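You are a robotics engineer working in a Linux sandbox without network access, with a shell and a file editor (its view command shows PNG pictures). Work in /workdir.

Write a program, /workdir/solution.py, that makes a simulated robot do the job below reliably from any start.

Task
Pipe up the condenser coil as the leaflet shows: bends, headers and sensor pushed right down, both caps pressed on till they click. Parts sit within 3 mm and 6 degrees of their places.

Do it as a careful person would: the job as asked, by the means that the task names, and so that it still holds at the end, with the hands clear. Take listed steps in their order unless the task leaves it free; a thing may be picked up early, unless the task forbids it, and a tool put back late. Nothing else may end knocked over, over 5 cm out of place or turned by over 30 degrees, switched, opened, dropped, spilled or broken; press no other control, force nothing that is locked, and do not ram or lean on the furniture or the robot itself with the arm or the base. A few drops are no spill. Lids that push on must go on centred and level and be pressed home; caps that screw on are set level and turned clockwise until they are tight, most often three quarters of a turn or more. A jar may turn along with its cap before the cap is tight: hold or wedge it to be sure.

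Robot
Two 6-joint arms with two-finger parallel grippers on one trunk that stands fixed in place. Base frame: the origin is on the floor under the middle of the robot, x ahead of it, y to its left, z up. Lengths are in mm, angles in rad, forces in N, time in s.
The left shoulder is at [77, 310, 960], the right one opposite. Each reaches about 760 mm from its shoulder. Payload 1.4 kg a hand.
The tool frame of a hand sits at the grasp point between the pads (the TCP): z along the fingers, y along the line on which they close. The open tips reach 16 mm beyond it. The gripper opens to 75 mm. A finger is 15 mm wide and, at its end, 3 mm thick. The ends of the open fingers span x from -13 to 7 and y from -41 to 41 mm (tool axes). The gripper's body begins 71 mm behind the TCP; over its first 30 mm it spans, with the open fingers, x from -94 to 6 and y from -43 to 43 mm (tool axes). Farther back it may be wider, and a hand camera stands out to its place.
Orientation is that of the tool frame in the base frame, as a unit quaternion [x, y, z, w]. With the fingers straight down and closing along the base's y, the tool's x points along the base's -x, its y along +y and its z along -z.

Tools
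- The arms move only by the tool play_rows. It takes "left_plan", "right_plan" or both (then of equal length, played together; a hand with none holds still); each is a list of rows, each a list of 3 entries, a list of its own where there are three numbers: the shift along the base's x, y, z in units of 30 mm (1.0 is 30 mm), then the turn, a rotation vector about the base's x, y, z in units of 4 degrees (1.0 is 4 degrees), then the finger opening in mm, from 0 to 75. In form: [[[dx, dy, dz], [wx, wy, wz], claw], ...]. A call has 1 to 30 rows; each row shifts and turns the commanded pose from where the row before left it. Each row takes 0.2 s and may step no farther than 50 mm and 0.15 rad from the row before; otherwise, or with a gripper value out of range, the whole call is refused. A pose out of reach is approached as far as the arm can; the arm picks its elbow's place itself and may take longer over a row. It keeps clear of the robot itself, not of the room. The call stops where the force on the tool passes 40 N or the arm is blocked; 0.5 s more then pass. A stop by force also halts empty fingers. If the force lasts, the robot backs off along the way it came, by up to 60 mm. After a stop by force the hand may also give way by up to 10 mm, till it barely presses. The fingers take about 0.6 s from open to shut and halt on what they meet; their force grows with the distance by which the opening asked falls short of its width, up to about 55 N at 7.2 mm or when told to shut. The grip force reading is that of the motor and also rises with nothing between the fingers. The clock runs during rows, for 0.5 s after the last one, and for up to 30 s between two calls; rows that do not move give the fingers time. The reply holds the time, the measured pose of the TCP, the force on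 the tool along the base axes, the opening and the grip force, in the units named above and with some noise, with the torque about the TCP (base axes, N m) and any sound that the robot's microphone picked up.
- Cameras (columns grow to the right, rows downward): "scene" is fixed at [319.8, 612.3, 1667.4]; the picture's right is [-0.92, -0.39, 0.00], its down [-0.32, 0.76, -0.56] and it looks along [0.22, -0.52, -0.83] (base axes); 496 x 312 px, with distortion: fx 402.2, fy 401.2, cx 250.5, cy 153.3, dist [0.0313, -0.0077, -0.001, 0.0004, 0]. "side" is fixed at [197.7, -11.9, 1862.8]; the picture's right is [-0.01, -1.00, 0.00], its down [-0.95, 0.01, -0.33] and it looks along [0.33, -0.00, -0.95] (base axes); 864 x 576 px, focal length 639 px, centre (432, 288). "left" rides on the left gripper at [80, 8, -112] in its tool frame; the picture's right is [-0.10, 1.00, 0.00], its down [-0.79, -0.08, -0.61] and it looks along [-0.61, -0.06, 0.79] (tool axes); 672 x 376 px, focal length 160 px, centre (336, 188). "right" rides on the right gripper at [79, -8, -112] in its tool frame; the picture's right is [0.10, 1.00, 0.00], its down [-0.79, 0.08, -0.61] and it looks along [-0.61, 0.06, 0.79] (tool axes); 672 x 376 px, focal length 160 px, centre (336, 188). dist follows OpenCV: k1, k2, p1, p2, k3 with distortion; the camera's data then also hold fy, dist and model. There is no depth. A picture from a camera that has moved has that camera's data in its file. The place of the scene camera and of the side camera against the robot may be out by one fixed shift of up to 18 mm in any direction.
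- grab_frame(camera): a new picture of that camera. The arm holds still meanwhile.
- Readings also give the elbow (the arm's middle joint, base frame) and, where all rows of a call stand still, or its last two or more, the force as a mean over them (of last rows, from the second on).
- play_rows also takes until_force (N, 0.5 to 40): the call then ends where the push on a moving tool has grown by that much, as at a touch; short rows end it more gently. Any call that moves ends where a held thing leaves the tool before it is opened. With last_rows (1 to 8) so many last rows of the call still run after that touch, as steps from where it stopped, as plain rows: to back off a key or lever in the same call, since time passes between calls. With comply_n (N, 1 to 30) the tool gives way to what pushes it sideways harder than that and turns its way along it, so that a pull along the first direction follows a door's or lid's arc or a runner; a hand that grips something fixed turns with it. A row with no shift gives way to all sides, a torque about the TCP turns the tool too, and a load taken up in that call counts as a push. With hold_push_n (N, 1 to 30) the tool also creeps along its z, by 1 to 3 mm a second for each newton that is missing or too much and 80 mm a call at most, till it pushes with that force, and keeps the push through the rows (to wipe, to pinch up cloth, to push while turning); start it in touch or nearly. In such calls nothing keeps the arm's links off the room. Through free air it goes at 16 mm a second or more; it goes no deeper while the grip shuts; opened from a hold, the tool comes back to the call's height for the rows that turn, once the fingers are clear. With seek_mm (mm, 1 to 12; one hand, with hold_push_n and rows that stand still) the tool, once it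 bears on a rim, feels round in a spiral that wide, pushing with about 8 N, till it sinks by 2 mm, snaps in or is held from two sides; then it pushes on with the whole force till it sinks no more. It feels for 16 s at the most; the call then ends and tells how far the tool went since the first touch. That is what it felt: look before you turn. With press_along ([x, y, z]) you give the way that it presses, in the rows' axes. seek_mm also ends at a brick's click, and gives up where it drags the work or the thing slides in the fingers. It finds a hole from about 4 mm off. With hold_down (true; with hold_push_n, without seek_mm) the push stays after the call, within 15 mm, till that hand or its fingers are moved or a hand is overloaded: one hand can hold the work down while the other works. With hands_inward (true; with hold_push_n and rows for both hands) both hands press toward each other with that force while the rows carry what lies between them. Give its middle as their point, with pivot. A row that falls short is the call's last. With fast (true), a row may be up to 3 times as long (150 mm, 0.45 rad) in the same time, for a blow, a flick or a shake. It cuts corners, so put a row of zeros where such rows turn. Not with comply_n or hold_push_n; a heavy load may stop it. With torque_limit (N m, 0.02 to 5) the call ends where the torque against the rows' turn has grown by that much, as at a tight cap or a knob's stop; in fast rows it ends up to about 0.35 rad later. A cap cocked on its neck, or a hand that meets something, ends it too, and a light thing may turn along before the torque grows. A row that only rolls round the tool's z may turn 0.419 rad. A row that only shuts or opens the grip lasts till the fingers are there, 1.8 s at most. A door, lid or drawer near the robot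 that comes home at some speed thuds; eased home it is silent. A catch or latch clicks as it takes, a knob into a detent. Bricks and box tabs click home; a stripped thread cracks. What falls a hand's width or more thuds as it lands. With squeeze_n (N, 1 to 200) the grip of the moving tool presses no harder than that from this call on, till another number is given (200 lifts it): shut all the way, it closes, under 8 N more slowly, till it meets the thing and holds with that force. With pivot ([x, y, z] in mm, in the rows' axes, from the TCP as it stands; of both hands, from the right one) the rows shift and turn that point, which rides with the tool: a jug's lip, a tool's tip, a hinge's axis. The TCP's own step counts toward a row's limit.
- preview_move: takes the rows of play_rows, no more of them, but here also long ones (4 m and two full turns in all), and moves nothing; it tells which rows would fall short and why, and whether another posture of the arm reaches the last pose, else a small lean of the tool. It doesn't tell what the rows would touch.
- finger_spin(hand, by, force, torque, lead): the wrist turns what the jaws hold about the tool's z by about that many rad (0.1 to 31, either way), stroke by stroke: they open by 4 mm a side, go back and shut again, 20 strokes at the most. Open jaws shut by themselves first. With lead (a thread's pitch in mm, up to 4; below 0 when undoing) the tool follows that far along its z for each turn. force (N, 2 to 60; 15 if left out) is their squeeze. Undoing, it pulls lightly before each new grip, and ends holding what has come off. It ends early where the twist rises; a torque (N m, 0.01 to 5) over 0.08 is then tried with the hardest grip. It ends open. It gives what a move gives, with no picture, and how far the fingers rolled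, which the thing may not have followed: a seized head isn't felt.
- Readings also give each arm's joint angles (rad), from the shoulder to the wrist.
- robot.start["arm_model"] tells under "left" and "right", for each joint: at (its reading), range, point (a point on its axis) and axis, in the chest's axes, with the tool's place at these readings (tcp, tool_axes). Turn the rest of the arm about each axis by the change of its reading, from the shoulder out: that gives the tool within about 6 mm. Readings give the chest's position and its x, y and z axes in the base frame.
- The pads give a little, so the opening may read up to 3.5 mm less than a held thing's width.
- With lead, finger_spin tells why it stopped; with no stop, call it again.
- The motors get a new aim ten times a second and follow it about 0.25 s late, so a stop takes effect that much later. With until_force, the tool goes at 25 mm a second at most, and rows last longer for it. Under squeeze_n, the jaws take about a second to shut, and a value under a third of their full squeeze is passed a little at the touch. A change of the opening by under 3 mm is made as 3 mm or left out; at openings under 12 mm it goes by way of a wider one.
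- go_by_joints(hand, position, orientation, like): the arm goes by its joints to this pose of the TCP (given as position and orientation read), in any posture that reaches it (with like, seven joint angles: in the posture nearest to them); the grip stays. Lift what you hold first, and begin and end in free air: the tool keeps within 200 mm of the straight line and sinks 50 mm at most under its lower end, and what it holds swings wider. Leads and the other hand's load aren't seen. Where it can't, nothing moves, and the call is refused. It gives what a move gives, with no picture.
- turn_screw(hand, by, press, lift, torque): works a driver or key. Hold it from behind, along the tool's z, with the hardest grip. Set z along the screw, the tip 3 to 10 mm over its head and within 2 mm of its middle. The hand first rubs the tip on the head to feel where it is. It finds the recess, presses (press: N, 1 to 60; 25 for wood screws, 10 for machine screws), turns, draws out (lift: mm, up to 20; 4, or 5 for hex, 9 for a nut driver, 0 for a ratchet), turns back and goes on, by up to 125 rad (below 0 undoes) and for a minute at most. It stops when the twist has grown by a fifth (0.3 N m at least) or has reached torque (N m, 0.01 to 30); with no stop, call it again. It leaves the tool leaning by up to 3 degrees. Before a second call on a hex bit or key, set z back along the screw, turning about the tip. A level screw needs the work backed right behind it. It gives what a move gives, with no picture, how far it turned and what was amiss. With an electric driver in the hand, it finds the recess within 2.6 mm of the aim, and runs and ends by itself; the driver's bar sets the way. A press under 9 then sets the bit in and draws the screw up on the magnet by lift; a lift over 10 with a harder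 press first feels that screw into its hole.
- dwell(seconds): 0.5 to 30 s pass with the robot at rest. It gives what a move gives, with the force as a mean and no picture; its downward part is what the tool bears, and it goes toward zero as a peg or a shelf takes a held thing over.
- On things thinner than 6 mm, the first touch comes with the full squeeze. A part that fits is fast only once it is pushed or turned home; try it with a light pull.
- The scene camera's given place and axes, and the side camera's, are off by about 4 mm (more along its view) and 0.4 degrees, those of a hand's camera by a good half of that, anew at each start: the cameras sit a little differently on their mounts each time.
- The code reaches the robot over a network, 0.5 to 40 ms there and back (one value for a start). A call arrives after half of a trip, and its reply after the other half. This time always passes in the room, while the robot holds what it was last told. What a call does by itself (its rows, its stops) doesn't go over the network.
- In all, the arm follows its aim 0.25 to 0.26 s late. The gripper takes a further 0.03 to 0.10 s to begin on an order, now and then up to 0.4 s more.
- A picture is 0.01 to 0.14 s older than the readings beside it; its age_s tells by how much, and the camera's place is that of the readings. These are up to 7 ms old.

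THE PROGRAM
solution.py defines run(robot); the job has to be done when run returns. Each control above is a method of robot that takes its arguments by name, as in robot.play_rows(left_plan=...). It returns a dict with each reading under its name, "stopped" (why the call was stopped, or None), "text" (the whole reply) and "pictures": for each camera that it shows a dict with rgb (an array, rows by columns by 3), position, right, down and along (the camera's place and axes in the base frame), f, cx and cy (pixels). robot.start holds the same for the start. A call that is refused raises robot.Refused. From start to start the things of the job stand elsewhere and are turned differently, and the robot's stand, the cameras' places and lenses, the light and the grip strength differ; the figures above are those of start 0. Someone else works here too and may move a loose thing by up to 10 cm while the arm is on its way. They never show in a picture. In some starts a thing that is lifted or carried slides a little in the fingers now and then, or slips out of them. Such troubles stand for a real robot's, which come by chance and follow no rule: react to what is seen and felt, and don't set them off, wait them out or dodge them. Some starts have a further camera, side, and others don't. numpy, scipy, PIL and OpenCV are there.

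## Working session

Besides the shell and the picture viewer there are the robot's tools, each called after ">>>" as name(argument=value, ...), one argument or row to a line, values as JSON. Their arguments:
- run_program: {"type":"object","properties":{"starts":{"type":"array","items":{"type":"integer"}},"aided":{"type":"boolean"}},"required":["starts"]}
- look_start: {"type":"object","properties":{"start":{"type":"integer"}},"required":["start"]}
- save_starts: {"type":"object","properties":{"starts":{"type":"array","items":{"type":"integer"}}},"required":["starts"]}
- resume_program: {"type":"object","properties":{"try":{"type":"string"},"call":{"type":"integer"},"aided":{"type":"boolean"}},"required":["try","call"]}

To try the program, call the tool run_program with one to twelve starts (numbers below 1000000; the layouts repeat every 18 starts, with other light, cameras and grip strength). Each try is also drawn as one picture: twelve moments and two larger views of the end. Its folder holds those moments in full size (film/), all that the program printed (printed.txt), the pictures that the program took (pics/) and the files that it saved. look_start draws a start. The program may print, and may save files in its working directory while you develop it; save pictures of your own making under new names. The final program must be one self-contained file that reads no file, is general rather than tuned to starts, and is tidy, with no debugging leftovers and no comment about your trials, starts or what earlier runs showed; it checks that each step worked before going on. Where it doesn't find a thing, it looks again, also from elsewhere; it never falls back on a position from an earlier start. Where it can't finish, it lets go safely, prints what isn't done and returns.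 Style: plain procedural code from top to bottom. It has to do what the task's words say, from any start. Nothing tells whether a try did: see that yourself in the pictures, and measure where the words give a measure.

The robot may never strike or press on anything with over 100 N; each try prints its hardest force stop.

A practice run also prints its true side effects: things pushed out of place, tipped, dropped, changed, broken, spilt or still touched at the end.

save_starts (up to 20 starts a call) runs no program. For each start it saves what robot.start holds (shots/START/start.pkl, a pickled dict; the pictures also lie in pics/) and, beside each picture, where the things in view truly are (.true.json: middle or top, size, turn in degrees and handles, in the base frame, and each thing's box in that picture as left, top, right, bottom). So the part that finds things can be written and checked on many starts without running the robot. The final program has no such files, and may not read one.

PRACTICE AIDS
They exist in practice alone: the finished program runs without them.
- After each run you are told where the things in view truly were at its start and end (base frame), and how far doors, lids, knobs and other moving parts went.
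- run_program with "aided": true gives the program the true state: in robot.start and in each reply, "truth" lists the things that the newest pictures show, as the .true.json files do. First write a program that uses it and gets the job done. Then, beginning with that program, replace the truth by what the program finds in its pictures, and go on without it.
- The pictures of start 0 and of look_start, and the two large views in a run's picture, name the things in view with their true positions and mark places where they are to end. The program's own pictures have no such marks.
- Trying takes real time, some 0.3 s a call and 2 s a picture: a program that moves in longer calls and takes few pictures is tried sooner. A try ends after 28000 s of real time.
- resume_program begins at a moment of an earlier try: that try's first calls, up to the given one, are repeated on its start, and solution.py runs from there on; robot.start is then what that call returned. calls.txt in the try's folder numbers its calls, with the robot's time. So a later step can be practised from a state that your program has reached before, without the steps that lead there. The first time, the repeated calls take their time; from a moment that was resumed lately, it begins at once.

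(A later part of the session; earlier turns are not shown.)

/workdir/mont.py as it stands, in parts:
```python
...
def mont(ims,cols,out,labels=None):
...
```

```bash
cd /workdir && cat p/d_arm.py p/e_move.py
```

```text
# ---------------------------------------------------------------- the arms

SIDE = {'left': 1, 'right': -1}
UPPER, FORE, WRIST, HAND, OFFSET = 264.0, 252.2, 73.85, 166.45, 43.85
STRAIGHT = 0.24  # the elbow's reading when the arm is stretched
LOW = np.radians([-147, -87, 16.6, -87, 3, -116.5])
HIGH = np.radians([172, 117, 174, 87, 177, 116.5])
BERTH = np.array([0, 0, -90, 0, 18, 0])  # degrees to keep from these limits: the elbow may be straight, the wrist not
STIFFNESS = np.array([80, 80, 80, 10, 10, 10]) * 1000.0  # N mm per rad
PLAY = np.radians([0.15, 0.04, 0.01, 0.01, 0.02, 0.03])  # how far a link trails its motor
FLEX = np.radians([0, 0.14, -0.14, 0.54, 1.53, 0]) / 1000  # how far a link sags, per N mm of a 1 kg hand
# The unknowns of an arm: joint offsets, the pose of its base and the pose of its camera on the hand.
USUAL = np.r_[np.radians([0, 0, 0.7, 0, 0, 0]), 0, 0, 0, np.radians([0, -1.05, 0]), np.zeros(6)]
DOUBT = np.r_[np.radians([0.5, 0.4, 0.5, 1.5, 1.5, 2]), 14, 14, 3, np.radians([0.3, 0.3, 0.4]),
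              2, 1.7, 1.5, np.radians([0.2, 0.2, 0.2])]
BOW = np.array([0, -0.49, 1, -0.51, 0, 0])  # bends the elbow without turning the hand
SCATTER = spread(0.4, 0.4, 0.35, 0.1, 0.1, 0.08)  # what the model leaves unexplained, at the tool


def shoulder(hand):
    return np.array([60, 300 * SIDE[hand], 960.0])


def bearing_of(hand, T):
    return np.degrees(np.arctan2(*(T[:3, 3] - shoulder(hand))[1::-1]))


def forward(hand, q):
    """The tool's pose at these joint angles."""
    s, pitch = SIDE[hand], q[1] + q[2] + q[3]
    slopes, links = np.array([q[1], q[1] + q[2] - STRAIGHT, pitch]), np.array([UPPER, FORE, WRIST])
    A = turn('z', -s * q[0])
    R = A @ turn('y', pitch) @ turn('x', -s * (q[4] - np.pi / 2)) @ turn('z', -s * q[5])
    return frame(R, shoulder(hand) + A @ [20 + links @ np.sin(slopes), 0, links @ np.cos(slopes)] + R @ [OFFSET, 0, HAND])


def inverse(hand, T):
    """Joint angles for one pose or many, and the reach that the arm has to spare."""
    s, R = SIDE[hand], T[..., :3, :3]
    w = T[..., :3, 3] - R @ [OFFSET, 0, HAND] - shoulder(hand)
    bearing = np.arctan2(w[..., 1], w[..., 0])
    c, n = np.cos(bearing)[..., None], np.sin(bearing)[..., None]
    ahead, aside = c * R[..., 0, :] + n * R[..., 1, :], c * R[..., 1, :] - n * R[..., 0, :]
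    pitch = np.arctan2(ahead[..., 2], R[..., 2, 2]) % (2 * np.pi)
    r, h = np.hypot(w[..., 0], w[..., 1]) - 20 - WRIST * np.sin(pitch), w[..., 2] - WRIST * np.cos(pitch)
    elbow = np.arccos(np.clip((r * r + h * h - UPPER ** 2 - FORE ** 2) / (2 * UPPER * FORE), -1, 1))
    slope = np.arctan2(r, h) - np.arctan2(FORE * np.sin(elbow), UPPER + FORE * np.cos(elbow))
    q = np.stack([-s * bearing, slope, elbow + STRAIGHT, pitch - slope - elbow - STRAIGHT,
                  np.pi / 2 + s * np.arcsin(np.clip(aside[..., 2], -1, 1)), -s * np.arctan2(aside[..., 0], aside[..., 1])], -1)
    return q, UPPER + FORE - np.hypot(r, h)


def jacobian(hand, q):
    """The tool's twist, in its own axes, for each joint."""
    back = inv(forward(hand, q))
    return np.array([untwist(back @ forward(hand, q + step)) for step in 1e-5 * np.eye(6)]).T / 1e-5


def torques(hand, q, force, point=(0, 0, 0)):
    """The joint torques of a force (base axes) at a point of the tool."""
    force = forward(hand, q)[:3, :3].T @ force
    return jacobian(hand, q).T @ np.r_[force, np.cross(point, force)]


def pointing(x, y, z, bearing, tilt, roll=0):
    """A tool pose whose fingers lean from straight down towards a bearing; at roll 0 the camera is underneath."""
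    return frame(turn('z', np.radians(bearing)) @ turn('y', np.radians(180 - tilt)) @ turn('z', np.radians(roll)), (x, y, z))


def read_pose(hand):
    q = np.delete(np.array(S.reading[hand + '_joint angles']), 2)
    return frame(forward(hand, q)[:3, :3], S.reading[hand + '_position'])


def set_up_arm(hand):
    T = read_pose(hand)
    q = inverse(hand, T)[0]
    S.arms[hand] = SimpleNamespace(
        q=q, command=T, opening=75.0, held=None, model=USUAL.copy(), cov=np.diag(DOUBT ** 2), drift=np.eye(4),
        mount=inv(T) @ view(S.reading['pictures'][hand]).T, slack=np.zeros(6), settled=0, tremor=1.0)


def base_error(hand):
    pivot = frame(p=shoulder(hand))
    return pivot @ twist(S.arms[hand].model[6:12]) @ inv(pivot)


def joint_error(hand, q):
    arm = S.arms[hand]
    return arm.model[:6] + FLEX * torques(hand, q, [0, 0, -9.81], (-44, 0, -120)) - PLAY * arm.slack


def lost_reach(hand):
    """An arm whose wrist is offset falls short of its readings the more, the straighter it is, and so loses this much reach."""
    model = S.arms[hand].model
    return 190 * abs(model[3] + 0.75 * model[2])


def bowed(hand, q):
    """The joint angles that stand for that shortfall."""
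    elbow, k = max(q[2] - STRAIGHT, 0.15), lost_reach(hand) * (1 / UPPER + 1 / FORE)
    return q + BOW * (np.hypot(elbow, k / elbow) - elbow)


def unbowed(hand, q):
    """The inverse of bowed."""
    elbow, k = q[2] - STRAIGHT, lost_reach(hand) * (1 / UPPER + 1 / FORE)
    square = max(elbow ** 2, 2 * k)
    return q + BOW * (np.sqrt((square + np.sqrt(abs(square ** 2 - 4 * k * k))) / 2) - elbow)


def tool_pose(hand):
    """Where the tool truly is."""
    arm = S.arms[hand]
    return base_error(hand) @ forward(hand, bowed(hand, arm.q) + joint_error(hand, arm.q)) @ arm.drift


def camera_mount(hand):
    return S.arms[hand].mount @ twist(S.arms[hand].model[12:])


def joints_for(hand, T):
    """The joint readings at which the tool truly is at T."""
    q = inverse(hand, inv(base_error(hand)) @ T @ inv(S.arms[hand].drift))[0]
    return np.clip(unbowed(hand, q - joint_error(hand, q - joint_error(hand, q))), LOW, HIGH)


def spare_reach(hand, T):
    return inverse(hand, inv(base_error(hand)) @ T)[1] - lost_reach(hand)


def margin(hand, T):
    """How far poses are from the end of the arm's reach (mm) and from the limits of its joints (degrees)."""
    q, reach = inverse(hand, inv(base_error(hand)) @ T)
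    q = q - S.arms[hand].model[:6]
    return np.minimum(reach - lost_reach(hand), (np.degrees(np.minimum(q - LOW, HIGH - q)) - BERTH).min(-1))


def take_reading(reading):
    """Keep a reply's readings and sounds, and the side on which each joint trails its command."""
    S.reading = reading
    S.heard += [line for line in reading['text'].split('\n') if line.startswith('heard')]
    for hand, arm in S.arms.items():
        arm.q = inverse(hand, read_pose(hand))[0]
        arm.slack = np.clip((commanded(hand) - arm.q) / np.radians(0.1), -1, 1)


def commanded(hand):
    return inverse(hand, S.arms[hand].command)[0]


def play(hand, joints, opening=None, **options):
    """Command these joint angles, one row each. Returns why the call was stopped, if it was."""
    arm = S.arms[hand]
    arm.opening = arm.opening if opening is None else float(opening)
    while joints:
        rows, aim = [], arm.command
        for q in joints[:30]:
            T = forward(hand, np.clip(q, LOW, HIGH))
            T[:3, 3] = aim[:3, 3] + (T[:3, 3] - aim[:3, 3]).round(1)  # as the robot rounds it
            spin = Rotation.from_matrix(T[:3, :3] @ aim[:3, :3].T).as_rotvec(degrees=True)
            rows.append([((T[:3, 3] - aim[:3, 3]) / 30).tolist(), (spin / 4).tolist(), arm.opening])
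            aim = T
        try:
            reading = S.robot.play_rows(**{hand + '_plan': rows}, **options)
        except S.robot.Refused as refusal:
            raise Trouble(f'a move was refused ({refusal})')
        arm.command = aim
        take_reading(reading)
        if reading['stopped'] or 'out of reach' in reading['text']:  # the robot goes on from where it has got to
            arm.command, arm.settled = read_pose(hand), 0
            note('STOP', reading['stopped'] or reading['text'][reading['text'].index('out of reach'):][:150])
        if reading['stopped']:
            return reading['stopped']
        joints = joints[30:] and steps(hand, commanded(hand), joints[30]) + joints[31:]
    return None


def steps(hand, q0, q1, length=30, angle=0.11):
    """Joint angles from q0 to q1, so close that no row moves or turns the tool by more than is given."""
    count = 1
    while True:
        way = np.linspace(q0, q1, count + 1)
        poses = [forward(hand, q) for q in way]
        moves = np.array([untwist(inv(a) @ b) for a, b in zip(poses, poses[1:])])
        excess = max(np.linalg.norm(moves[:, :3], axis=1).max() / length, np.linalg.norm(moves[:, 3:], axis=1).max() / angle)
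        if excess <= 1:
            return list(way[1:])
        count = max(count + 1, int(count * excess))


def glance(hand):
    """A picture from a hand's camera, placed by the arm's model."""
    arm = S.arms[hand]
    v = view(S.robot.grab_frame(camera=hand)['pictures'][hand])
    arm.q, arm.drift = inverse(hand, v.T @ inv(arm.mount))[0], np.eye(4)
    place_view(hand, v)
    return v


def look(hand):
    """A glance. If it shows the coil, its place and the arm's model are corrected by that."""
    arm, v = S.arms[hand], glance(hand)
    mount = camera_mount(hand)
    A = np.hstack([jacobian(hand, arm.q), adjoint(inv(tool_pose(hand)) @ frame(p=shoulder(hand))), adjoint(mount)])
    to_coil = -adjoint(inv(S.coil) @ tool_pose(hand))
    A = to_coil @ A
    cov = A @ arm.cov @ A.T + to_coil @ SCATTER @ to_coil.T
    held, done = held_shape(hand, v.T), [part for part in S.parts if part.done]
    if np.trace(cov[:3, :3]) > 6 ** 2:
        start = spot_coil(v, S.coil[:3, 3], (48, 48, 24), [yaw_of(S.coil)])
        found = fit([v], COIL, start, cov, (6, 5, 4, 3, 2, 2, 1.5, 1.5), standing() + held, S.coil)
    else:
        found = fit([v], COIL, S.coil, cov, (3, 2, 1.5, 1.5), standing() + held)
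    v.anchored = found.score > 0.55 and found.count > 100
    if done and not v.anchored:  # the tubes may be hidden by the parts that are on them
        piped = COIL + [piece for part in done for piece in moved(part.shape, inv(S.coil) @ part.T)]
        found = fit([v], piped, S.coil, cov, (12, 8, 6, 4, 3, 2, 1.5, 1.5), standing(done) + held)
        v.anchored = found.score > 0.6 and found.count > 200
        if found.points: note('piped', found.score, found.count, (found.T - S.coil)[:3, 3])
    if v.anchored:
        gain = arm.cov @ A.T @ np.linalg.inv(cov)
        arm.model = arm.model + gain @ untwist(inv(S.coil) @ found.T)
        arm.cov = arm.cov - gain @ (cov - found.cov) @ gain.T
        arm.drift = inv(tool_pose(hand)) @ S.coil @ inv(found.T) @ v.T @ inv(camera_mount(hand))
        place_view(hand, v)
    return v


def place_view(hand, v):
    T = tool_pose(hand)
    v.T, v.blind = T @ camera_mount(hand), moved(gripper_shape(S.reading[hand + '_width']), T)


def standing(skip=()):
    """The pieces of all parts that are not in a hand, in the world's axes."""
    parts = [part for part in S.parts if part.T is not None and not any(part is other for other in skip)]
    return [piece for part in parts for piece in moved(part.shape, part.T)]


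def scenery(skip=()):
    return standing(skip) + moved(COIL + COIL_BODY, S.coil) + S.fixtures


def held_shape(hand, camera):
    part = S.arms[hand].held
    return moved(part.shape, camera @ part.grip) if part else []


# ---------------------------------------------------------------- moving without touching

CORNER, CELL, CELLS = np.array([100, -750]), 2.0, (450, 750)
GAPS = (0, 2, 4, 6, 8, 12)
NEVER = -1000.0
LENS = np.array([80.0, 0, -112])
TREMOR = np.radians([0.3, 0.95, -0.85, 0.3, -0.35, 0.35])  # about each joint's friction, phased so that the tool moves little


def gripper_points(opening):
    """Points on the fingers, the body and the camera, in the tool's axes."""
    points = []
    for z in np.r_[16:-20:-4, -20:-61:-8]:
        front, back, t, u = (np.interp(-z, -FINGER[:, 0], column) for column in FINGER[:, 1:].T)
        for a in np.linspace(0, 1, int((front - back) / 8) + 2):
            points += [[front + (back - front) * a, s * (opening / 2 + y), z] for y in (0, t + (u - t) * a) for s in (1, -1)]
    points += [[x, y, z] for x in np.linspace(-94, 6, 9) for y in np.linspace(-43, 43, 8) for z in (-68, -85)
               if z == -68 or x in (-94, 6) or abs(y) == 43]
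    points += [p for z in (-105, -130, -160, -190, -220) for p in ring((-44, 0, z), 30, n=12)]
    points += [[x, 0, z] for x in range(-10, 80, 10) for z in (-130, -120)]
    camera = np.array([[0, 1, 0], [-0.79, 0, -0.61], [-0.61, 0, 0.79]])
    points += [LENS + np.array([a, b, c]) @ camera for a in np.linspace(-24, 24, 7) for b in (-16, -8, 0, 8, 16)
               for c in (-32, -24, -16, -8, 0) if b == -16 or c == 0]
    return np.array(points)


def relief(skip=(), taking=()):
    """Height maps of the table with all that is on it, grown by each of the GAPS.

    The sensor falls over at a touch, so it is grown three times as much unless it is to be taken.
    """
    frail = [part for part in S.parts if part.kind == 'sensor' and part.T is not None and not part.seated
             and not any(part is other for other in [*skip, *taking])]
    firm = height_map(scenery(skip) + moved(LEAFLET, S.coil), TABLE)
    wary = height_map([piece for part in frail for piece in moved(part.shape, part.T)], 0)
    return [np.maximum(grown(firm, gap), grown(wary, 3 * gap)) for gap in GAPS]


def height_map(pieces, floor):
    """The rack and the holders are drawn a little low, as the fingertips may brush them."""
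    heights = np.full(CELLS, floor, np.float32)
    for top, X in sorted(((X[:, 2].max() - 2 * (colour == SLATE), X) for colour, X in pieces), key=lambda piece: piece[0]):
        uv = ((X[:, :2] - CORNER)[:, ::-1] / CELL * 16).astype(np.int32)
        cv2.fillConvexPoly(heights, cv2.convexHull(uv), float(top), 8, 4)
    return heights


def grown(heights, gap):
    return cv2.dilate(heights, cv2.getStructuringElement(cv2.MORPH_ELLIPSE, (gap + 1, gap + 1))) + gap


def least_gap(maps, W):
    """For each row of points, the widest of the GAPS that they keep, or -5 if they touch."""
    i, j = np.moveaxis(np.clip(np.round((W[..., :2] - CORNER) / CELL).astype(int), 0, np.array(CELLS) - 1), -1, 0)
    gaps = np.full(len(W), -5.0)
    for gap, heights in zip(GAPS, maps):
        gaps[(W[..., 2] > heights[i, j]).all(1)] = gap
    return gaps


def clearance(maps, poses, points):
    """The same for points that ride with each of these poses."""
    return np.concatenate([least_gap(maps, points @ some[:, :3, :3].transpose(0, 2, 1) + some[:, None, :3, 3])
                           for some in np.array_split(poses, len(poses) // 300 + 1)])


def in_sight(maps, poses, spot):
    """For each tool pose, how free the camera's view is of a spot given in the tool's axes (0 to 1)."""
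    lines = [np.linspace(np.add(spot, (0, y, 0)), LENS + (0, y, 0), 26)[5:] for y in (-9, 0, 9)]
    return np.mean([np.interp(clearance(maps, poses, line), [-5, 0, 4], [0, 0.7, 1]) for line in lines], 0)


def reach_merit(hand, poses, lifts=(0, 20)):
    """How well tool poses suit an arm; far below 0 if not at all."""
    reach = np.min([margin(hand, up(z) @ poses) for z in lifts], 0)
    wrist = poses[:, :3, 3] + poses[:, :3, :3] @ [-OFFSET, 0, -HAND]
    return np.where((reach > -1) & (wrist[:, 1] * SIDE[hand] > -80), np.interp(reach, [-1, 2, 8, 20], [-200, 0, 20, 30]), NEVER)


def fitness(hand, poses, maps, points):
    """The same, together with the room that these points of the hand have."""
    merit = reach_merit(hand, poses)
    ok = merit > NEVER
    merit[ok] += np.interp(clearance(maps, poses[ok], points), [-5, 0, 2, 4, 8], [NEVER, -25, 0, 15, 22])
    return merit


def hand_points(hand):
    """Points on the gripper and on what it holds, in the tool's axes."""
    arm = S.arms[hand]
    load = [X[::4] for _, X in held_shape(hand, camera_mount(hand))]
    return np.vstack([gripper_points(max(arm.opening, S.reading[hand + '_width']))] + load)


def rest_pose(hand):
    return pointing(330, 370 * SIDE[hand], 1010, 0, 10)


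def raised(hand, T, height):
    """T lifted by that height, and drawn towards the shoulder as far as is needed to stay in reach."""
    inward = (shoulder(hand) - T[:3, 3]) * [1, 1, 0]
    options = np.array([frame(p=inward / np.linalg.norm(inward) * d + [0, 0, height]) @ T for d in range(0, 200, 10)])
    return options[np.argmax(spare_reach(hand, options) > 3)]


def free_way(hand, T, lifts):
    """The lowest way to T that keeps clear of everything, even if the arm sags on it."""
    maps, points, here, best = relief(), hand_points(hand), tool_pose(hand), None
    for first, last in sorted(((a, b) for a in lifts for b in lifts), key=sum):
        stops = [raised(hand, pose, height) for pose, height in ((here, first), (T, last)) if height] + [T]
        way = [commanded(hand)]
        for stop in stops:
            way += steps(hand, way[-1], joints_for(hand, stop))
        error, between = joint_error(hand, way[-1]), [q for a, b in zip(way, way[1:]) for q in np.linspace(a, b, 5)[1:]]
        fine = base_error(hand) @ np.array([forward(hand, bowed(hand, q) + error) for q in between])
        from_ends = np.minimum(*(np.linalg.norm((fine - end) * [40, 40, 40, 1], axis=(1, 2)) for end in (here, T)))
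        sagged = np.array([up(-sag) for sag in np.clip(from_ends / 2 - 5, 8, 30)]) @ fine
        gaps = np.minimum(clearance(maps, fine, points), clearance(maps, sagged, points) + 6)
        lack = np.maximum(np.minimum(from_ends / 3 - 5, 12) - gaps, 0).sum()
        if best is None or lack < best[0]:
            best = lack, way[1:]
            worst = fine[(np.minimum(from_ends / 3 - 5, 12) - gaps).argmax()], first, last  # DEV
        if lack == 0:
            break
    if best[0] > 0: W = carry(worst[0], points); g = least_gap(maps, W[:, None]); note('lack', best[0], worst[1:], worst[0][:3, 3], g.min(), W[g == g.min()].mean(0))
    return best[1]


def travel(hand, T, opening=None):
    """Take the tool to T through free air. If it is stopped, it rises and tries a higher way."""
    arm = S.arms[hand]
    for lifts in ((0, 30, 70, 120, 200), (70, 120, 200)):
        way = free_way(hand, T, lifts)
        arm.drift, arm.settled, arm.tremor = np.eye(4), 0, 1.0
        if not play(hand, eased(way), opening):
            return
        glide(hand, raised(hand, tool_pose(hand), 50))
        check_hold(hand)
    raise Trouble('a move was stopped')


def check_hold(hand):
    if S.arms[hand].held and S.reading[hand + '_width'] < 6:
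        raise Trouble('the part is not in the hand')


def use(hand):
    """Park the hand that was last at work, unless it is this one."""
    if S.busy not in (hand, None):
        travel(S.busy, rest_pose(S.busy))
    S.busy = hand


def eased(way):
    """The same way with a gentle end, and a pause in which the arm comes to rest."""
    slowing = [0.4 * way[-2] + 0.6 * way[-1], 0.1 * way[-2] + 0.9 * way[-1]] if len(way) > 1 else []
    return way[:-1] + slowing + way[-1:] * 4


def trembling(way, first, last):
    sizes = np.linspace(first, last, len(way))
    return [q + (-1) ** k * size * TREMOR for k, (q, size) in enumerate(zip(way, sizes))]


def glide(hand, T, step=3, force=0, point=(0, 0, 0)):
    """A short straight move. A tremor that fades at its end keeps the joints from sticking short of T.

    With a force, each joint is commanded as far ahead as it will yield when that point of the tool presses down.
    """
    arm = S.arms[hand]
    arm.slack = np.zeros(6)
    goal = joints_for(hand, T)
    goal = goal + torques(hand, goal, [0, 0, -force], point) / STIFFNESS
    way = steps(hand, commanded(hand), goal, step, 0.04)
    way = way + [goal] * (len(way) % 2)
    least, some, most = arm.tremor * np.array([0.6, 1.4, 1.8])
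    stopped = play(hand, trembling(way, some, most) + trembling([goal] * 14, most, least) + [goal])
    arm.slack = np.zeros(6)
    return stopped


def miss(hand, T, point):
    return carry(tool_pose(hand), point) - carry(T, point)


def settle(hand, T, point, within=1.5, tries=4, height=4):
    """Glide to T in free air. Where the arm comes to rest is taken for its command, which cancels its sag."""
    arm = S.arms[hand]
    if margin(hand, T @ inv(arm.drift)) < -4:
        raise Trouble('a pose is out of reach')
    for _ in range(tries):
        stopped = glide(hand, T)
        if stopped and arm.tremor == 1 and not arm.held:  # fingertips that brush the table make much of the tremor
            arm.tremor = 0.5
            stopped = glide(hand, T)
        if stopped or np.linalg.norm(miss(hand, T, point)) > 35:
            arm.command, arm.settled = read_pose(hand), 0
            raise Trouble('the arm is held up')
        trust, arm.settled = max(0.9 / (1 + arm.settled), 0.3), arm.settled + 1
        arm.command = forward(hand, arm.q * trust + commanded(hand) * (1 - trust))
        error = miss(hand, T, point)
        note('settle', error)
        if np.hypot(*error[:2]) < within and abs(error[2]) < height:
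            break


def set_fingers(hand, opening):
    play(hand, [commanded(hand)] * 2, opening)
    return S.reading[hand + '_width']
```

```bash
cd /workdir && cat p/f_survey.py
```

```text
# ---------------------------------------------------------------- finding the things

STEP = 4.0
NEAR, FAR = np.array([290, -560, TABLE + 4]), np.array([860, 600, 944])  # the corners of the space that is searched
COUNT = {'bend': 10}
TURNS = {'bend': (0, 180), 'inlet header': (0, 180), 'outlet header': (0, 180)}  # the other parts are round
UPRIGHT = {  # how high a part's foot may be, how it may be turned, and how much of its outline has to fit
    'bend': (3, range(0, 180, 10), 0.55),
    'inlet header': (5, range(0, 180, 3), 0.5),
    'outlet header': (5, range(0, 180, 3), 0.5),
    'red cap': (0, [0], 0.65),
    'blue cap': (0, [0], 0.65),
    'sensor': (0, [0], 0.6),
}


def survey_poses(hand, again):
    """Three views of the coil, which show how the arm errs, and three of the table; or other views of the table."""
    (x, y), s = S.coil[:2, 3], SIDE[hand]
    if again:
        return [pointing(350, y / 2 + s * 130, 960, -s * 10, 5), pointing(560, y + s * 250, 960, -s * 20, 30),
                pointing(640, y + s * 410, 930, -s * 20, 35), pointing(480, s * 450, 960, s * 10, 20)]
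    return [pointing(x - 110, y + s * 110, 960, -s * 20, 35), pointing(x - 60, y + s * 90, 950, -s * 15, 45, 80),
            pointing(x - 90, y + s * 60, 950, -s * 20, 45, -70), pointing(490, y / 2 + s * 110, 980, -s * 15, 26),
            pointing(600, y + s * 330, 950, 0, 40), pointing(420, y / 2 + s * 330, 1000, 0, 18)]


def fixed_pictures():
    names = [name for name in ('scene', 'side') if name in S.robot.start['pictures']]
    return [view(S.robot.grab_frame(camera=name)['pictures'][name]) for name in names]


def find_coil():
    """The coil's pose from the first fixed camera that shows it well, sought more widely if need be; or None."""
    for span, yaw in (((150, 225, 0), 12), ((210, 420, 0), 40)):
        for v in fixed_pictures():
            rough = spot_coil(v, np.array([640, 25, MOUTH]), span, range(-yaw, yaw + 1, 4))
            found = fit([v], COIL, rough, spread(10, 10, 0.1, 0.01, 0.01, 3), (2, 1.5, 1.5))
            if found.score > 0.62 and found.count > 100:
                return found.T
    return None


def fixed_views():
    """Pictures from the fixed cameras, each placed by how it sees the coil."""
    views = fixed_pictures()
    for v in views:
        A = adjoint(inv(S.coil) @ v.T)
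        start = spot_coil(v, S.coil[:3, 3], (18, 18, 0), [yaw_of(S.coil)])
        found = fit([v], COIL, start, A @ spread(6, 6, 8, 0.4, 0.4, 0.4) @ A.T, (2, 1.5, 1.5), standing(), S.coil)
        v.T = S.coil @ inv(found.T) @ v.T
    return views


def tour(again=False):
    """Pictures of the whole table, from each hand in turn and from the fixed cameras."""
    views = []
    for hand in SIDE:
        use(hand)
        for T in survey_poses(hand, again):
            options = np.array([raised(hand, T, height) for height in (0, 20, 40, 60)])
            travel(hand, options[clearance(relief(), up(-15) @ options, gripper_points(75)).argmax()], 75)
            views.append(look(hand))
            keep('s', views[-1])
    use(None)
    return views + fixed_views()


def close_views(hand, place, more=()):
    """Pictures of a place from three sides, as near and as unhindered as can be. more are further pieces to keep clear of."""
    views, maps, points = [], relief(), gripper_points(75)
    safe = [np.maximum(heights, grown(height_map(more, 0), gap)) for heights, gap in zip(maps, GAPS)]
    use(hand)
    for side in (-50, 0, 50):
        options = []
        for spot in ((60, 0, 10), (45, 0, 40), (35, 0, 75), (35, 0, 120)):
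            poses = np.array([pointing(*place, bearing_of(hand, frame(p=place)) + side + b, tilt) @ frame(p=np.negative(spot))
                              for b in (-16, 0, 16) for tilt in (5, 20, 35, 50)])
            options += zip(fitness(hand, up(-12) @ poses, safe, points) + 50 * in_sight(maps, poses, spot) - spot[2] / 5, poses)
        merit, T = max(options, key=lambda option: option[0])
        if merit > NEVER / 2:
            travel(hand, T, 75)
            views.append(look(hand))
            keep('close', views[-1])
    return views


def colour_volume(views, colours, low, high, step=STEP):
    """For each small cell of a box, how far the views agree that it has each colour, where no known thing is in the way."""
    x, y = np.meshgrid(np.arange(low[0], high[0], step), np.arange(low[1], high[1], step), indexing='ij')
    heights = np.arange(low[2], high[2], step)
    total = {c: np.zeros((len(heights),) + x.shape, np.float32) for c in colours}
    weight = np.full((len(heights),) + x.shape, 0.3, np.float32)
    for v in views:
        images, free = {c: likeness(v, c) for c in colours}, []
        for coil in (COIL + COIL_BODY, COIL):
            free.append((paint(v, moved(coil, S.coil) + standing(), np.eye(4), [], 1)[0] == 0).astype(np.float32))
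            free[-1][[0, -1]] = free[-1][:, [0, -1]] = 0
        free = [cv2.erode(mask, np.ones((5, 5))) for mask in free]
        for k, z in enumerate(heights):
            C = carry(inv(v.T), np.dstack([x, y, np.full(x.shape, z)]))
            uv = pixels(v, C)
            trust = sample(free[int(z > MOUTH + PLATE)], uv) * (C[..., 2] > 20) / (1 + (C[..., 2] / v.f[0] / 2.5) ** 4)
            weight[k] += trust
            for c in colours:
                total[c][k] += trust * sample(images[c], uv)
    x, y = x - S.coil[0, 3], y - S.coil[1, 3]
    weight[:, (x > 115) & (y > -200) & (y < 250) | (x > 190) & (abs(y) < 300)] = np.inf  # the leaflet has these colours too
    return SimpleNamespace(low=np.array(low), step=step, share={c: np.moveaxis(total[c] / weight, 0, 2) for c in colours})


def skeleton(shape):
    """Weighted, coloured points: along the middle of a shape, and beside it, where that colour should be lacking."""
    marks = []
    for colour, X in shape:
        a, b = X[:len(X) // 2].mean(0), X[len(X) // 2:].mean(0)
        count = int(round(np.linalg.norm(b - a) / 6))
        for t in (np.arange(count) + 0.5) / max(count, 1) if colour not in (GREY, BLACK) else ():
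            middle, radius = a + (b - a) * t, np.linalg.norm(X[0] - a)
            marks += [[1, colour, *middle]]
            marks += [[-0.12, colour, *p] for p in ring(middle, radius + 9, (b - a) / np.linalg.norm(b - a), 6)]
    marks = np.array(marks)
    colours = set(marks[:, 1])
    for colour in colours:
        own = marks[:, 1] == colour
        marks[own, 0] /= (marks[own, 0] > 0).sum() * len(colours)
    return marks


def colours_of(kinds):
    return sorted({int(colour) for kind in kinds for colour in skeleton(SHAPES[kind])[:, 1]})


def upright_matches(volume, kind):
    """The places that suit a part standing on the table or in a holder, as (merit, pose)."""
    (height, yaws, _), marks, pad = UPRIGHT[kind], skeleton(SHAPES[kind]), 32
    padded = {c: np.pad(np.moveaxis(volume.share[c], 2, 0), ((0, 0), (pad, pad), (pad, pad))) for c in colours_of([kind])}
    nz, nx, ny = np.subtract(padded[marks[0, 1]].shape, (0, 2 * pad, 2 * pad))
    merits = np.zeros((len(yaws), nx, ny), np.float32)
    for merit, yaw in zip(merits, yaws):
        cells = np.round(carry(at(0, 0, TABLE + height - NEAR[2], yaw), marks[:, 2:]) / STEP).astype(int)
        for (weight, colour), (i, j, k) in zip(marks[:, :2], cells):
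            merit += weight * padded[colour][np.clip(k, 0, nz - 1), pad + i:pad + i + nx, pad + j:pad + j + ny]
    best, which = merits.max(0), merits.argmax(0)
    peaks = np.argwhere((best == cv2.dilate(best, np.ones((9, 9)))) & (best > 0.36))
    return [(best[i, j], at(NEAR[0] + i * STEP, NEAR[1] + j * STEP, TABLE + height, yaws[which[i, j]])) for i, j in peaks]


def tumbled_matches(volume, kind):
    """The same for a part that lies any way round, best first: random poses through likely cells, bred by selection."""
    marks, colour, count = skeleton(SHAPES[kind]), colours_of([kind])[-1], 1200
    seeds = marks[(marks[:, 0] > 0) & (marks[:, 1] == colour), 2:]
    soft = ndimage.uniform_filter(volume.share[colour], 3)
    peaks = np.argwhere((soft == ndimage.maximum_filter(soft, 7)) & (soft > 0.25))
    found = []
    for peak in sorted(peaks, key=lambda cell: -soft[tuple(cell)])[:10]:
        R = Rotation.from_quat(S.random.normal(size=(count, 4))).as_matrix()
        p = volume.low + peak * volume.step - np.einsum('nij,nj->ni', R, S.random.choice(seeds, count) - middle_of(kind))
        for size in (1, 1, 0.7, 0.5, 0.3, 0.2, 0.1, 0):
            cells = ((marks[:, 2:] - middle_of(kind)) @ R.transpose(0, 2, 1) + p[:, None] - volume.low) / volume.step
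            merit = sum(marks[marks[:, 1] == c, 0] @ ndimage.map_coordinates(volume.share[c], cells[:, marks[:, 1] == c].T, order=1)
                        for c in colours_of([kind]))
            keep_on = np.repeat(np.argsort(-merit)[:40], count // 40)
            R = Rotation.from_rotvec(S.random.normal(0, 0.2 * size, (count, 3))).as_matrix() @ R[keep_on]
            p = S.random.normal(0, 3 * size, (count, 3)) + p[keep_on]
        found.append((merit.max(), frame(R[0], p[0] - R[0] @ middle_of(kind))))
    return sorted(found, key=lambda match: -match[0])


def middle_of(kind):
    return np.mean([X.mean(0) for colour, X in SHAPES[kind] if colour not in (GREY, BLACK)], 0)


def find_fixtures(views):
    """The slate-coloured rack and holders, as rows of small boxes."""
    slate = (colour_volume(views, [SLATE], (*NEAR[:2], BLOCK), (*FAR[:2], BLOCK + 1)).share[SLATE][..., 0] > 0.4).astype(np.uint8)
    slate = cv2.morphologyEx(cv2.morphologyEx(slate, cv2.MORPH_CLOSE, np.ones((3, 3))), cv2.MORPH_OPEN, np.ones((3, 3)))
    count, label = cv2.connectedComponents(slate)
    boxes = []
    for k in range(1, count):
        (x, y), size, yaw = cv2.minAreaRect(np.argwhere(label == k).astype(np.float32) * STEP)
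        if size[0] * size[1] > 900:
            xs, ys = (np.linspace(-side / 2, side / 2, int(side / 22) + 2) for side in size)
            tiles = [box(SLATE, (a, b, TABLE), (c, d, BLOCK))[0] for a, c in zip(xs, xs[1:]) for b, d in zip(ys, ys[1:])]
            boxes += moved(tiles, at(NEAR[0] + x, NEAR[1] + y, 0, yaw))
    return boxes


def missing(kind):
    return COUNT.get(kind, 1) - sum(part.kind == kind for part in S.parts)


def new_part(kind, T, seated=False):
    S.parts.append(SimpleNamespace(kind=kind, shape=SHAPES[kind], T=T, seated=seated, done=False))
    return S.parts[-1]


def forget(part):
    S.parts = [other for other in S.parts if other is not part]


def near_hand(place):
    return 'left' if place[1] > 0 else 'right'


def nearest(views, place, count):
    """Of the views that show a place, those that show it largest."""
    def size(v):
        C = carry(inv(v.T), place)
        inside = C[2] > 0 and (abs(pixels(v, C) - v.c) < v.c - 20).all()
        return inside * v.f[0] / np.linalg.norm(C)

    return sorted(views, key=size, reverse=True)[:count]


def find_upright(views):
    """Find the loose parts that stand upright, the large ones first. Returns those that fit too poorly to be kept."""
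    S.parts, doubtful = [part for part in S.parts if part.seated], []
    for kinds in (('inlet header', 'outlet header'), ('bend', 'red cap', 'blue cap', 'sensor')):
        kinds = list(filter(missing, kinds))
        volume = kinds and colour_volume(views, colours_of(kinds), NEAR, (*FAR[:2], 842))
        for kind in kinds:
            for merit, T in sorted(upright_matches(volume, kind), key=lambda match: -match[0]):
                if missing(kind) and all(apart(SHAPES[kind], T, part) > 10 for part in S.parts):
                    new_part(kind, T).merit = merit
    S.fixtures = find_fixtures(views)
    for part in [part for part in S.parts if not part.seated]:
        f = fit(nearest(views, part.T[:3, 3], 8), part.shape, part.T, resting(part.T, 3, 2, 5), (2, 1.5, 1.5), scenery([part]))
        part.T, part.score = f.T, f.score
        if f.score < UPRIGHT[part.kind][2]:
            note('doubtful', part.kind, part.merit, f.score, f.T[:3, 3])
            forget(part)
            doubtful += [part] if f.score > 0.35 else []
    return doubtful


def levelled(kind, T):
    """The nearest pose in which a part stands or lies flat."""
    above = T[2, :3]
    flat = above * (abs(above) == abs(above).max() if kind in TURNS or abs(above[2]) > 0.7 else [1, 1, 0])
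    middle = frame(p=middle_of(kind))
    return T @ middle @ twist(np.r_[0, 0, 0, np.cross(flat / np.linalg.norm(flat), above)]) @ inv(middle)


def fit_tumbled(views, kind, place):
    """The pose that best fits a part that lies any way round near a place, or None."""
    shape, others, reaches, closest = SHAPES[kind], scenery(), (5, 4, 3, 2, 1.5, 1.5), nearest(views, place, 3)
    span = 25 + max(np.linalg.norm(X - middle_of(kind), axis=1).max() for _, X in shape)
    volume = colour_volume(nearest(views, place, 7), colours_of([kind]), np.maximum(place - span, NEAR - 3), place + span, 3)
    starts = [T for _, T in tumbled_matches(volume, kind)[:4]]
    if not starts:
        return None
    if kind in TURNS:
        starts += [levelled(kind, T) for T in starts]
    else:  # the colours of a short part do not tell which way it points
        turns = [np.eye(3), turn('x', np.pi)] + [turn('z', a) @ turn('x', np.pi / 2) for a in np.radians(range(0, 360, 30))]
        starts = [frame(R, carry(starts[0], middle_of(kind)) - R @ middle_of(kind)) for R in turns]
    best = max((fit(closest, shape, T, spread(4, 4, 4, 10, 10, 10), reaches, others) for T in starts), key=worth)
    T = levelled(kind, best.T)
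    flat = fit(closest, shape, T, resting(T, 3, 3, 5), reaches, others)
    note('stray', kind, best.score, best.count, best.T[:3, 3], best.T[2, :3], 'flat', flat.score, flat.count)
    best = flat if 1.15 * worth(flat) > worth(best) else best
    for v in closest: keep('stray', v, Tp=best.T, kind=kind)
    return up(max(TABLE - min(X[:, 2].min() for _, X in moved(shape, best.T)), 0)) @ best.T


def credit(views, kind, T):
    """How well a part fits these views, each of which may be a little off; 0 if they lack its colours."""
    shape, others = SHAPES[kind], scenery()
    fits = [fit([v], shape, T, spread(1, 1, 1, 0.5, 0.5, 0.5), (3, 2, 1.5), others) for v in views]
    count, colour = sum(f.count for f in fits), np.mean([coloured(v, shape, T, others) for v in views])
    note('credit', kind, count, count / max(sum(f.points for f in fits), 1), colour)
    return count / sum(f.points for f in fits) if count > 40 and colour > 0.57 else 0


def look_into(views, kind, T):
    """Look closely at where a part may lie, and keep it if it fits well. Returns it in a list if it fits poorly."""
    place = carry(T, middle_of(kind))
    views += close_views(near_hand(place), place, moved(SHAPES[kind], up(10) @ T))
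    T = fit_tumbled(views, kind, place)
    if T is None or any(apart(SHAPES[kind], T, other) < 7 for other in S.parts):
        return []
    score, part = credit(nearest(views, place, 3), kind, T), new_part(kind, T)
    if score < 0.66:
        forget(part)
    return [part] if 0.45 < score < 0.66 else []


def find_stray(views, kind):
    """Look into the places where a missing part may lie, until it is found. Returns the doubtful finds."""
    seen, doubtful = [], []
    for merit, T in tumbled_matches(colour_volume(views, colours_of([kind]), NEAR, FAR), kind):
        place = carry(T, middle_of(kind))
        if missing(kind) and merit > 0.25 and len(seen) < 2 + missing(kind) and all(np.linalg.norm(place - p) > 25 for p in seen):
            note('maybe', kind, merit, place)
            seen.append(place)
            doubtful += look_into(views, kind, T)
    return doubtful


def apart(shape, T, part):
    """The least distance between the middle lines of a shape and of a part."""
    a, b = (carry(pose, marks[marks[:, 0] > 0, 2:]) for pose, marks in ((T, skeleton(shape)), (part.T, skeleton(part.shape))))
    return np.linalg.norm(a[:, None] - b, axis=2).min()


def resting(T, sideways, height, yaw):
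    """The doubt, in its own axes, about the pose of something that rests on a level surface."""
    A = adjoint(frame(T[:3, :3].T))
    return A @ spread(sideways, sideways, height, 0.4, 0.4, yaw) @ A.T


def survey(jobs):
    """Find all loose parts afresh; any that are missing are sought in their seats, from elsewhere and in any pose."""
    views = tour()
    doubtful = find_upright(views)
    for job in jobs:
        if missing(job.kind) and job.tries and not job.part and (job.clicked or not job.on):
            job.part = new_part(job.kind, job.seat, True)
            confirm(views, job)
    if any(map(missing, SHAPES)):
        views += tour(again=True)
        doubtful = find_upright(views)
    note('survey', [(kind, missing(kind)) for kind in SHAPES if missing(kind)], *['%s %.2f %.2f' % (p.kind[:3], p.merit, p.score) for p in S.parts if not p.seated])
    for kind in filter(missing, ('inlet header', 'outlet header', 'bend', 'red cap', 'blue cap', 'sensor')):
        doubtful = find_stray(views, kind) + doubtful
    for part in doubtful:
        if missing(part.kind) and all(apart(part.shape, part.T, other) > 10 for other in S.parts):
            S.parts.append(part)
```

```bash
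cd /workdir && ls runs/054_start615/pics | grep png | sed -n 100,135p | tr '\n' ' '; echo; cat mont.py; cat mk.sh; cat p/x_dev.py p/x8.py; cat strip.py; sed -n 1,30p runs/054_start615/calls.txt | head -5
```

```text
302_left.png 306_left.png 309_left.png 313_right.png 315_right.png 317_right.png 321_right.png 323_right.png 325_right.png 328_right.png 330_right.png 334_right.png 336_right.png 339_right.png 342_left.png 345_left.png 347_left.png 351_left.png 353_left.png 355_left.png 359_left.png 363_left.png 366_right.png 369_right.png 371_right.png 375_right.png 377_right.png 381_right.png 383_right.png 387_right.png 390_right.png 393_left.png 395_left.png 397_left.png 408_left.png 410_left.png 
import sys,cv2,numpy as np
def mont(ims,cols,out,labels=None):
    ims=[cv2.imread(i) if isinstance(i,str) else i for i in ims]
    h=max(i.shape[0] for i in ims); w=max(i.shape[1] for i in ims)
    rows=(len(ims)+cols-1)//cols; M=np.zeros((rows*h,cols*w,3),np.uint8)
    for k,i in enumerate(ims):
        y,x=k//cols*h,k%cols*w; M[y:y+i.shape[0],x:x+i.shape[1]]=i
        if labels: cv2.putText(M,str(labels[k]),(x+4,y+18),0,.6,(0,255,255),2)
    cv2.imwrite(out,M)
#!/bin/sh
cd /workdir/p && cat [a-w]_*.py "$@" > ../solution.py && python3 -m py_compile ../solution.py
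import pickle, time
np.set_printoptions(precision=2, suppress=True, linewidth=200)
LOG=[]
def deg(v): return np.r_[v[:3],np.degrees(v[3:])]
def keep(tag,v,**k):
    LOG.append(dict(tag=tag,T=v.T,rgb=cv2.imencode('.jpg',v.rgb.astype(np.uint8)[...,::-1],[1,97,cv2.IMWRITE_JPEG_SAMPLING_FACTOR,cv2.IMWRITE_JPEG_SAMPLING_FACTOR_444])[1],f=v.f,c=v.c,dist=v.dist,blind=v.blind,coil=S.coil,parts=[(p.kind,p.T) for p in S.parts],time=S.reading['time'],truth=getattr(S,'truth',None),models={h:a.model for h,a in S.arms.items()},fixtures=S.fixtures,**k))
def dump(): pickle.dump(LOG,open('log.pkl','wb'))
def truth(name,near=None):
    t=[a for a in S.truth if name in a['name']]
    if near is not None: t=[min(t,key=lambda a:np.linalg.norm(np.array(a['centre'])-near))]
    return t
import builtins
def print(*a,**k):
    with open('notes.txt','a') as f: builtins.print(*a,**k,file=f)
    if 'x_quiet' not in globals() or not str(a[0]).startswith((' ','PLAN')): builtins.print(*a,**k)
def note(*a): print('   ',*[round(float(x),2) if isinstance(x,(float,np.floating)) else x for x in a])
def say_plan(o):
    T=o.part.T@o.grasp.T; U=[t@o.grasp.T for t in o.targets] or [T]; pts=gripper_points(o.grasp.opening); k=(fitness(o.hand,np.array(U),relief([o.part]),pts)-(np.array([ASKEW*lean_of(t) for t in o.targets]) if o.targets else 0)).argmax(); U=U[k]
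    print('PLAN %.0fs'%S.reading['time'],'' if getattr(o,'direct',1) else 'VIA',o.part.kind,o.hand,round(o.merit),o.part.T[:3,3].round(),'lean',round(lean_of(o.part.T)),'tilt',round((180-lean_of(T))*np.sign(-T[2,0])),'cant',round(np.degrees(np.arcsin(T[2,1]))),o.grasp.width,o.grasp.opening,'margin',margin(o.hand,np.array([T,U])).round(),'gap',clearance(relief(taking=[o.part]),np.array([T,U]),pts),'sight %.1f'%in_sight(relief(taking=[o.part]),T[None],PAD)[0],'ASKEW %.0f'%lean_of(o.targets[k]) if o.targets and lean_of(o.targets[k])>1 else '')
x_quiet=1
real_run=run
def run(robot):
    try:
        grab=robot.grab_frame
        class Wrap:
            def __getattr__(self,n): return getattr(robot,n)
            def grab_frame(self,**k):
                r=grab(**k); S.truth=r.get('truth'); return r
        real_run(Wrap())
    finally:
        dump(); print('time',S.reading['time'])
"""Build the final file: the parts without the development hooks."""
import ast, glob, re, sys
src = ''.join(open(f).read() for f in sorted(glob.glob('/workdir/p/[a-w]_*.py')))
out = []
for line in src.split('\n'):
    s = line.strip()
    if s.endswith('# DEV') or re.match(r'(note|keep|say_plan)\(', s) or re.match(r'(if|for) .*: (W = .*)?(note|keep)\(', s):
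        continue
    out.append(line)
src = '\n'.join(out)
for a, b in [("new_part(kind, T).merit = merit", "new_part(kind, T)"), ("for merit, T in sorted(upright_matches", "for _, T in sorted(upright_matches"),
             ("part.T, part.score = f.T, f.score", "part.T = f.T"), (", S.reading['time'], S.heard)", ")")]:
    assert a in src, a
    src = src.replace(a, b)
assert not re.search(r'\b(note|keep|say_plan|deg)\(', src), re.findall(r'.*\b(?:note|keep|say_plan|deg)\(.*', src)
ast.parse(src)
open(sys.argv[1] if sys.argv[1:] else '/workdir/solution.py', 'w').write(src)
print(len(src.split('\n')), 'lines; longest', max(map(len, src.split('\n'))))
1 0.1 s grab_frame
2 0.1 s grab_frame
3 4.7 s play_rows
4 9.8 s play_rows
5 9.9 s grab_frame
```

```bash
cd /workdir && python3 -c "
from mont import mont
d='runs/054_start615/pics/'
n=['393_left','395_left','397_left','408_left','410_left','412_left']
mont([d+k+'.png' for k in n],2,'v/a.png',n)
"; cat runs/054_start615/pics/397_left.json; sed -n 340,360p runs/054_start615/calls.txt; cat p/x_lib.py; cat p/x13.py p/x12.py
```

```text
{"position": [581.6, 208.4, 790.0], "right": [-0.3451, 0.9311, 0.1184], "down": [-0.151, -0.1796, 0.9721], "along": [0.9263, 0.3177, 0.2025], "f": 160.5, "cx": 336.0, "cy": 188.0, "age_s": 0.021}340 1032.4 s play_rows
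341 1032.4 s grab_frame
342 1037.7 s play_rows
343 1042.7 s play_rows
344 1042.8 s grab_frame
345 1048.9 s play_rows
346 1048.9 s grab_frame
347 1054.5 s play_rows
348 1054.6 s grab_frame
349 1055.8 s play_rows
350 1062.2 s play_rows
351 1066.9 s play_rows
352 1070.2 s play_rows
353 1076.8 s play_rows
354 1078.0 s play_rows
355 1084.3 s play_rows
356 1085.7 s play_rows
357 1088.5 s play_rows
358 1088.5 s grab_frame
359 1091.1 s play_rows
360 1091.2 s grab_frame
def seat(a, b, depth=11):
    d = MOUTHS[b] - MOUTHS[a]
    return at(*((MOUTHS[a] + MOUTHS[b]) / 2)[:2], -depth, np.degrees(np.arctan2(d[1], d[0])))


def setup(robot):
    S.robot, S.reading, S.arms, S.parts, S.fixtures = robot, robot.start, {}, [], []
    for hand in SIDE: set_up_arm(hand)
    v = view(robot.start['pictures']['scene'])
    T = spot_coil(v, np.array([640, 25, MOUTH]), (150, 225, 0), range(-12, 13, 4))
    S.coil = fit([v], COIL, T, spread(10, 10, .1, .01, .01, 3), (2, 1.5, 1.5)).T
    S.fixtures = box(GREY, (S.coil[0,3] + 95, -300, TABLE), (1000, 400, 1000))
    for hand in SIDE: travel(hand, rest_pose(hand))
    for hand, s in SIDE.items():
        x, y = S.coil[:2, 3]
        for T in (pointing(x - 110, y + s * 110, 960, -s * 20, 35), pointing(x - 60, y + s * 90, 950, -s * 15, 45, 80), pointing(x - 90, y + s * 60, 950, -s * 20, 45, -70)):
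            travel(hand, T); v = look(hand); keep('cal', v)
        print(hand, v.anchored, np.degrees(S.arms[hand].model[:6]), deg(S.arms[hand].model[6:12]), deg(S.arms[hand].model[12:]))
        travel(hand, rest_pose(hand))
    off = np.mean([S.arms[h].model[6:9] for h in SIDE], 0) * [1, 1, 0]; S.off=off
    for t in robot.start['truth']:
        for key, kind in (('coil bend', 'bend'), ('inlet', 'inlet header'), ('outlet', 'outlet header'), ('red', 'red cap'), ('blue', 'blue cap'), ('yellow', 'sensor')):
            if key in t['name']:
                S.parts.append(SimpleNamespace(kind=kind, shape=SHAPES[kind], T=at(t['centre'][0]+off[0], t['centre'][1]+off[1], t['foot_top_z'][0], t['yaw']), done=False, loose=t['foot_top_z'][0]<742))

def run(robot):
    set_up(robot); survey(); hand='left'; arm=S.arms[hand]
    part=[p for p in S.parts if p.kind=='inlet header'][0]; use(hand)
    base=pointing(*part.T[:3,3]+[0,0,125],-15,72)
    out=(base[:3,3]-shoulder(hand))*[1,1,0]; out/=np.linalg.norm(out)
    def pose(m):
        opts=np.array([frame(p=out*d)@base for d in np.arange(-80,80,.25)])
        return opts[np.argmin(abs(inverse(hand,inv(base_error(hand))@opts)[1]-m))]
    print('model',np.degrees(arm.model[:6]),arm.model[6:9],np.degrees(arm.model[9:12]),arm.model[12:15])
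    travel(hand,pose(40),32); T=part.T
    def report(tag):
        nonlocal T
        v=glance(hand); loose=spread(8,8,4,3,3,3)
        f=max(search(v,part.shape,T,loose,(16,16,10),others=scenery([part])),fit([v],part.shape,T,loose,(12,10,8,6,4,3,2,1.5,1.5),scenery([part])),key=worth)
        if f.score>.6: T=f.T
        d=(f.T-part.T)[:3,3]; r=S.reading
        print(tag,'reach model %.1f read %.1f'%(inverse(hand,inv(base_error(hand))@tool_pose(hand))[1],inverse(hand,read_pose(hand))[1]),'short %.1f dz %.1f pitch %.1f score %.2f'%(d@out,d[2],np.degrees(f.T[0,2]),f.score),
              'joints',np.degrees(r['left_joint angles'])[[1,3,4]].round(1),'mine',np.degrees(arm.q[1:4]).round(1),'cmd',np.degrees(commanded(hand)[1:4]).round(1),r['left_elbow'],r['left_contact_force'],r['stopped'])
    for m in (30,20,15,12,10,8,6,4,2,0.5,4,8,15):
        settle(hand,pose(m),PAD,2,2); report('m=%s glide'%m)
        play(hand,[commanded(hand)]*5); report('      still')
        play(hand,[commanded(hand)]*10); report('      still')
    travel(hand,pose(60)); use(None)
def series(hand,tag):
    out=[]; arm=S.arms[hand]
    for k in range(4):
        v=glance(hand)
        f=fit([v],COIL,S.coil,spread(8,8,8,2,2,2),(8,6,4,3,2,1.5,1.5),standing())
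        true=S.coil@inv(f.T)@v.T@inv(camera_mount(hand))
        out.append((true[:3,3],tool_pose(hand)[:3,3],f.score))
        if k==0: 
            for _ in range(5): S.robot.grab_frame(camera='scene') if 0 else None
        if k<3: take_reading(S.robot.play_rows(**{hand+'_plan':[[[0,0,0],[0,0,0],arm.opening]]}))
    print(tag,'true',*[(o[0]-out[-1][0]).round(1) for o in out[:-1]],'read',*[(o[1]-out[-1][1]).round(1) for o in out[:-1]],'gap',(out[-1][0]-out[-1][1]).round(1),[round(float(o[2]),2) for o in out])
def run(robot):
    set_up(robot)
    for hand in SIDE:
        use(hand); s=SIDE[hand]; x,y=S.coil[:2,3]
        for T in survey_poses(hand,False)[:3]:
            travel(hand,T,40); look(hand)
        for T in survey_poses(hand,False)[:2]:
            travel(hand,T,40); series(hand,'survey')
        for dx,dy,tilt in ((33,90,52),(-33,60,40),(33,-20,56)):
            travel(hand,pointing(450,s*200,800,0,30))
            T=pointing(x+dx,y+s*dy,885,0,tilt)
            travel(hand,raised(hand,T,45)); series(hand,'travel')
            settle(hand,up(9)@T,PAD,3); series(hand,'settle')
            glide(hand,T); series(hand,'glide')
            travel(hand,raised(hand,T,45))
    use(None)
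```

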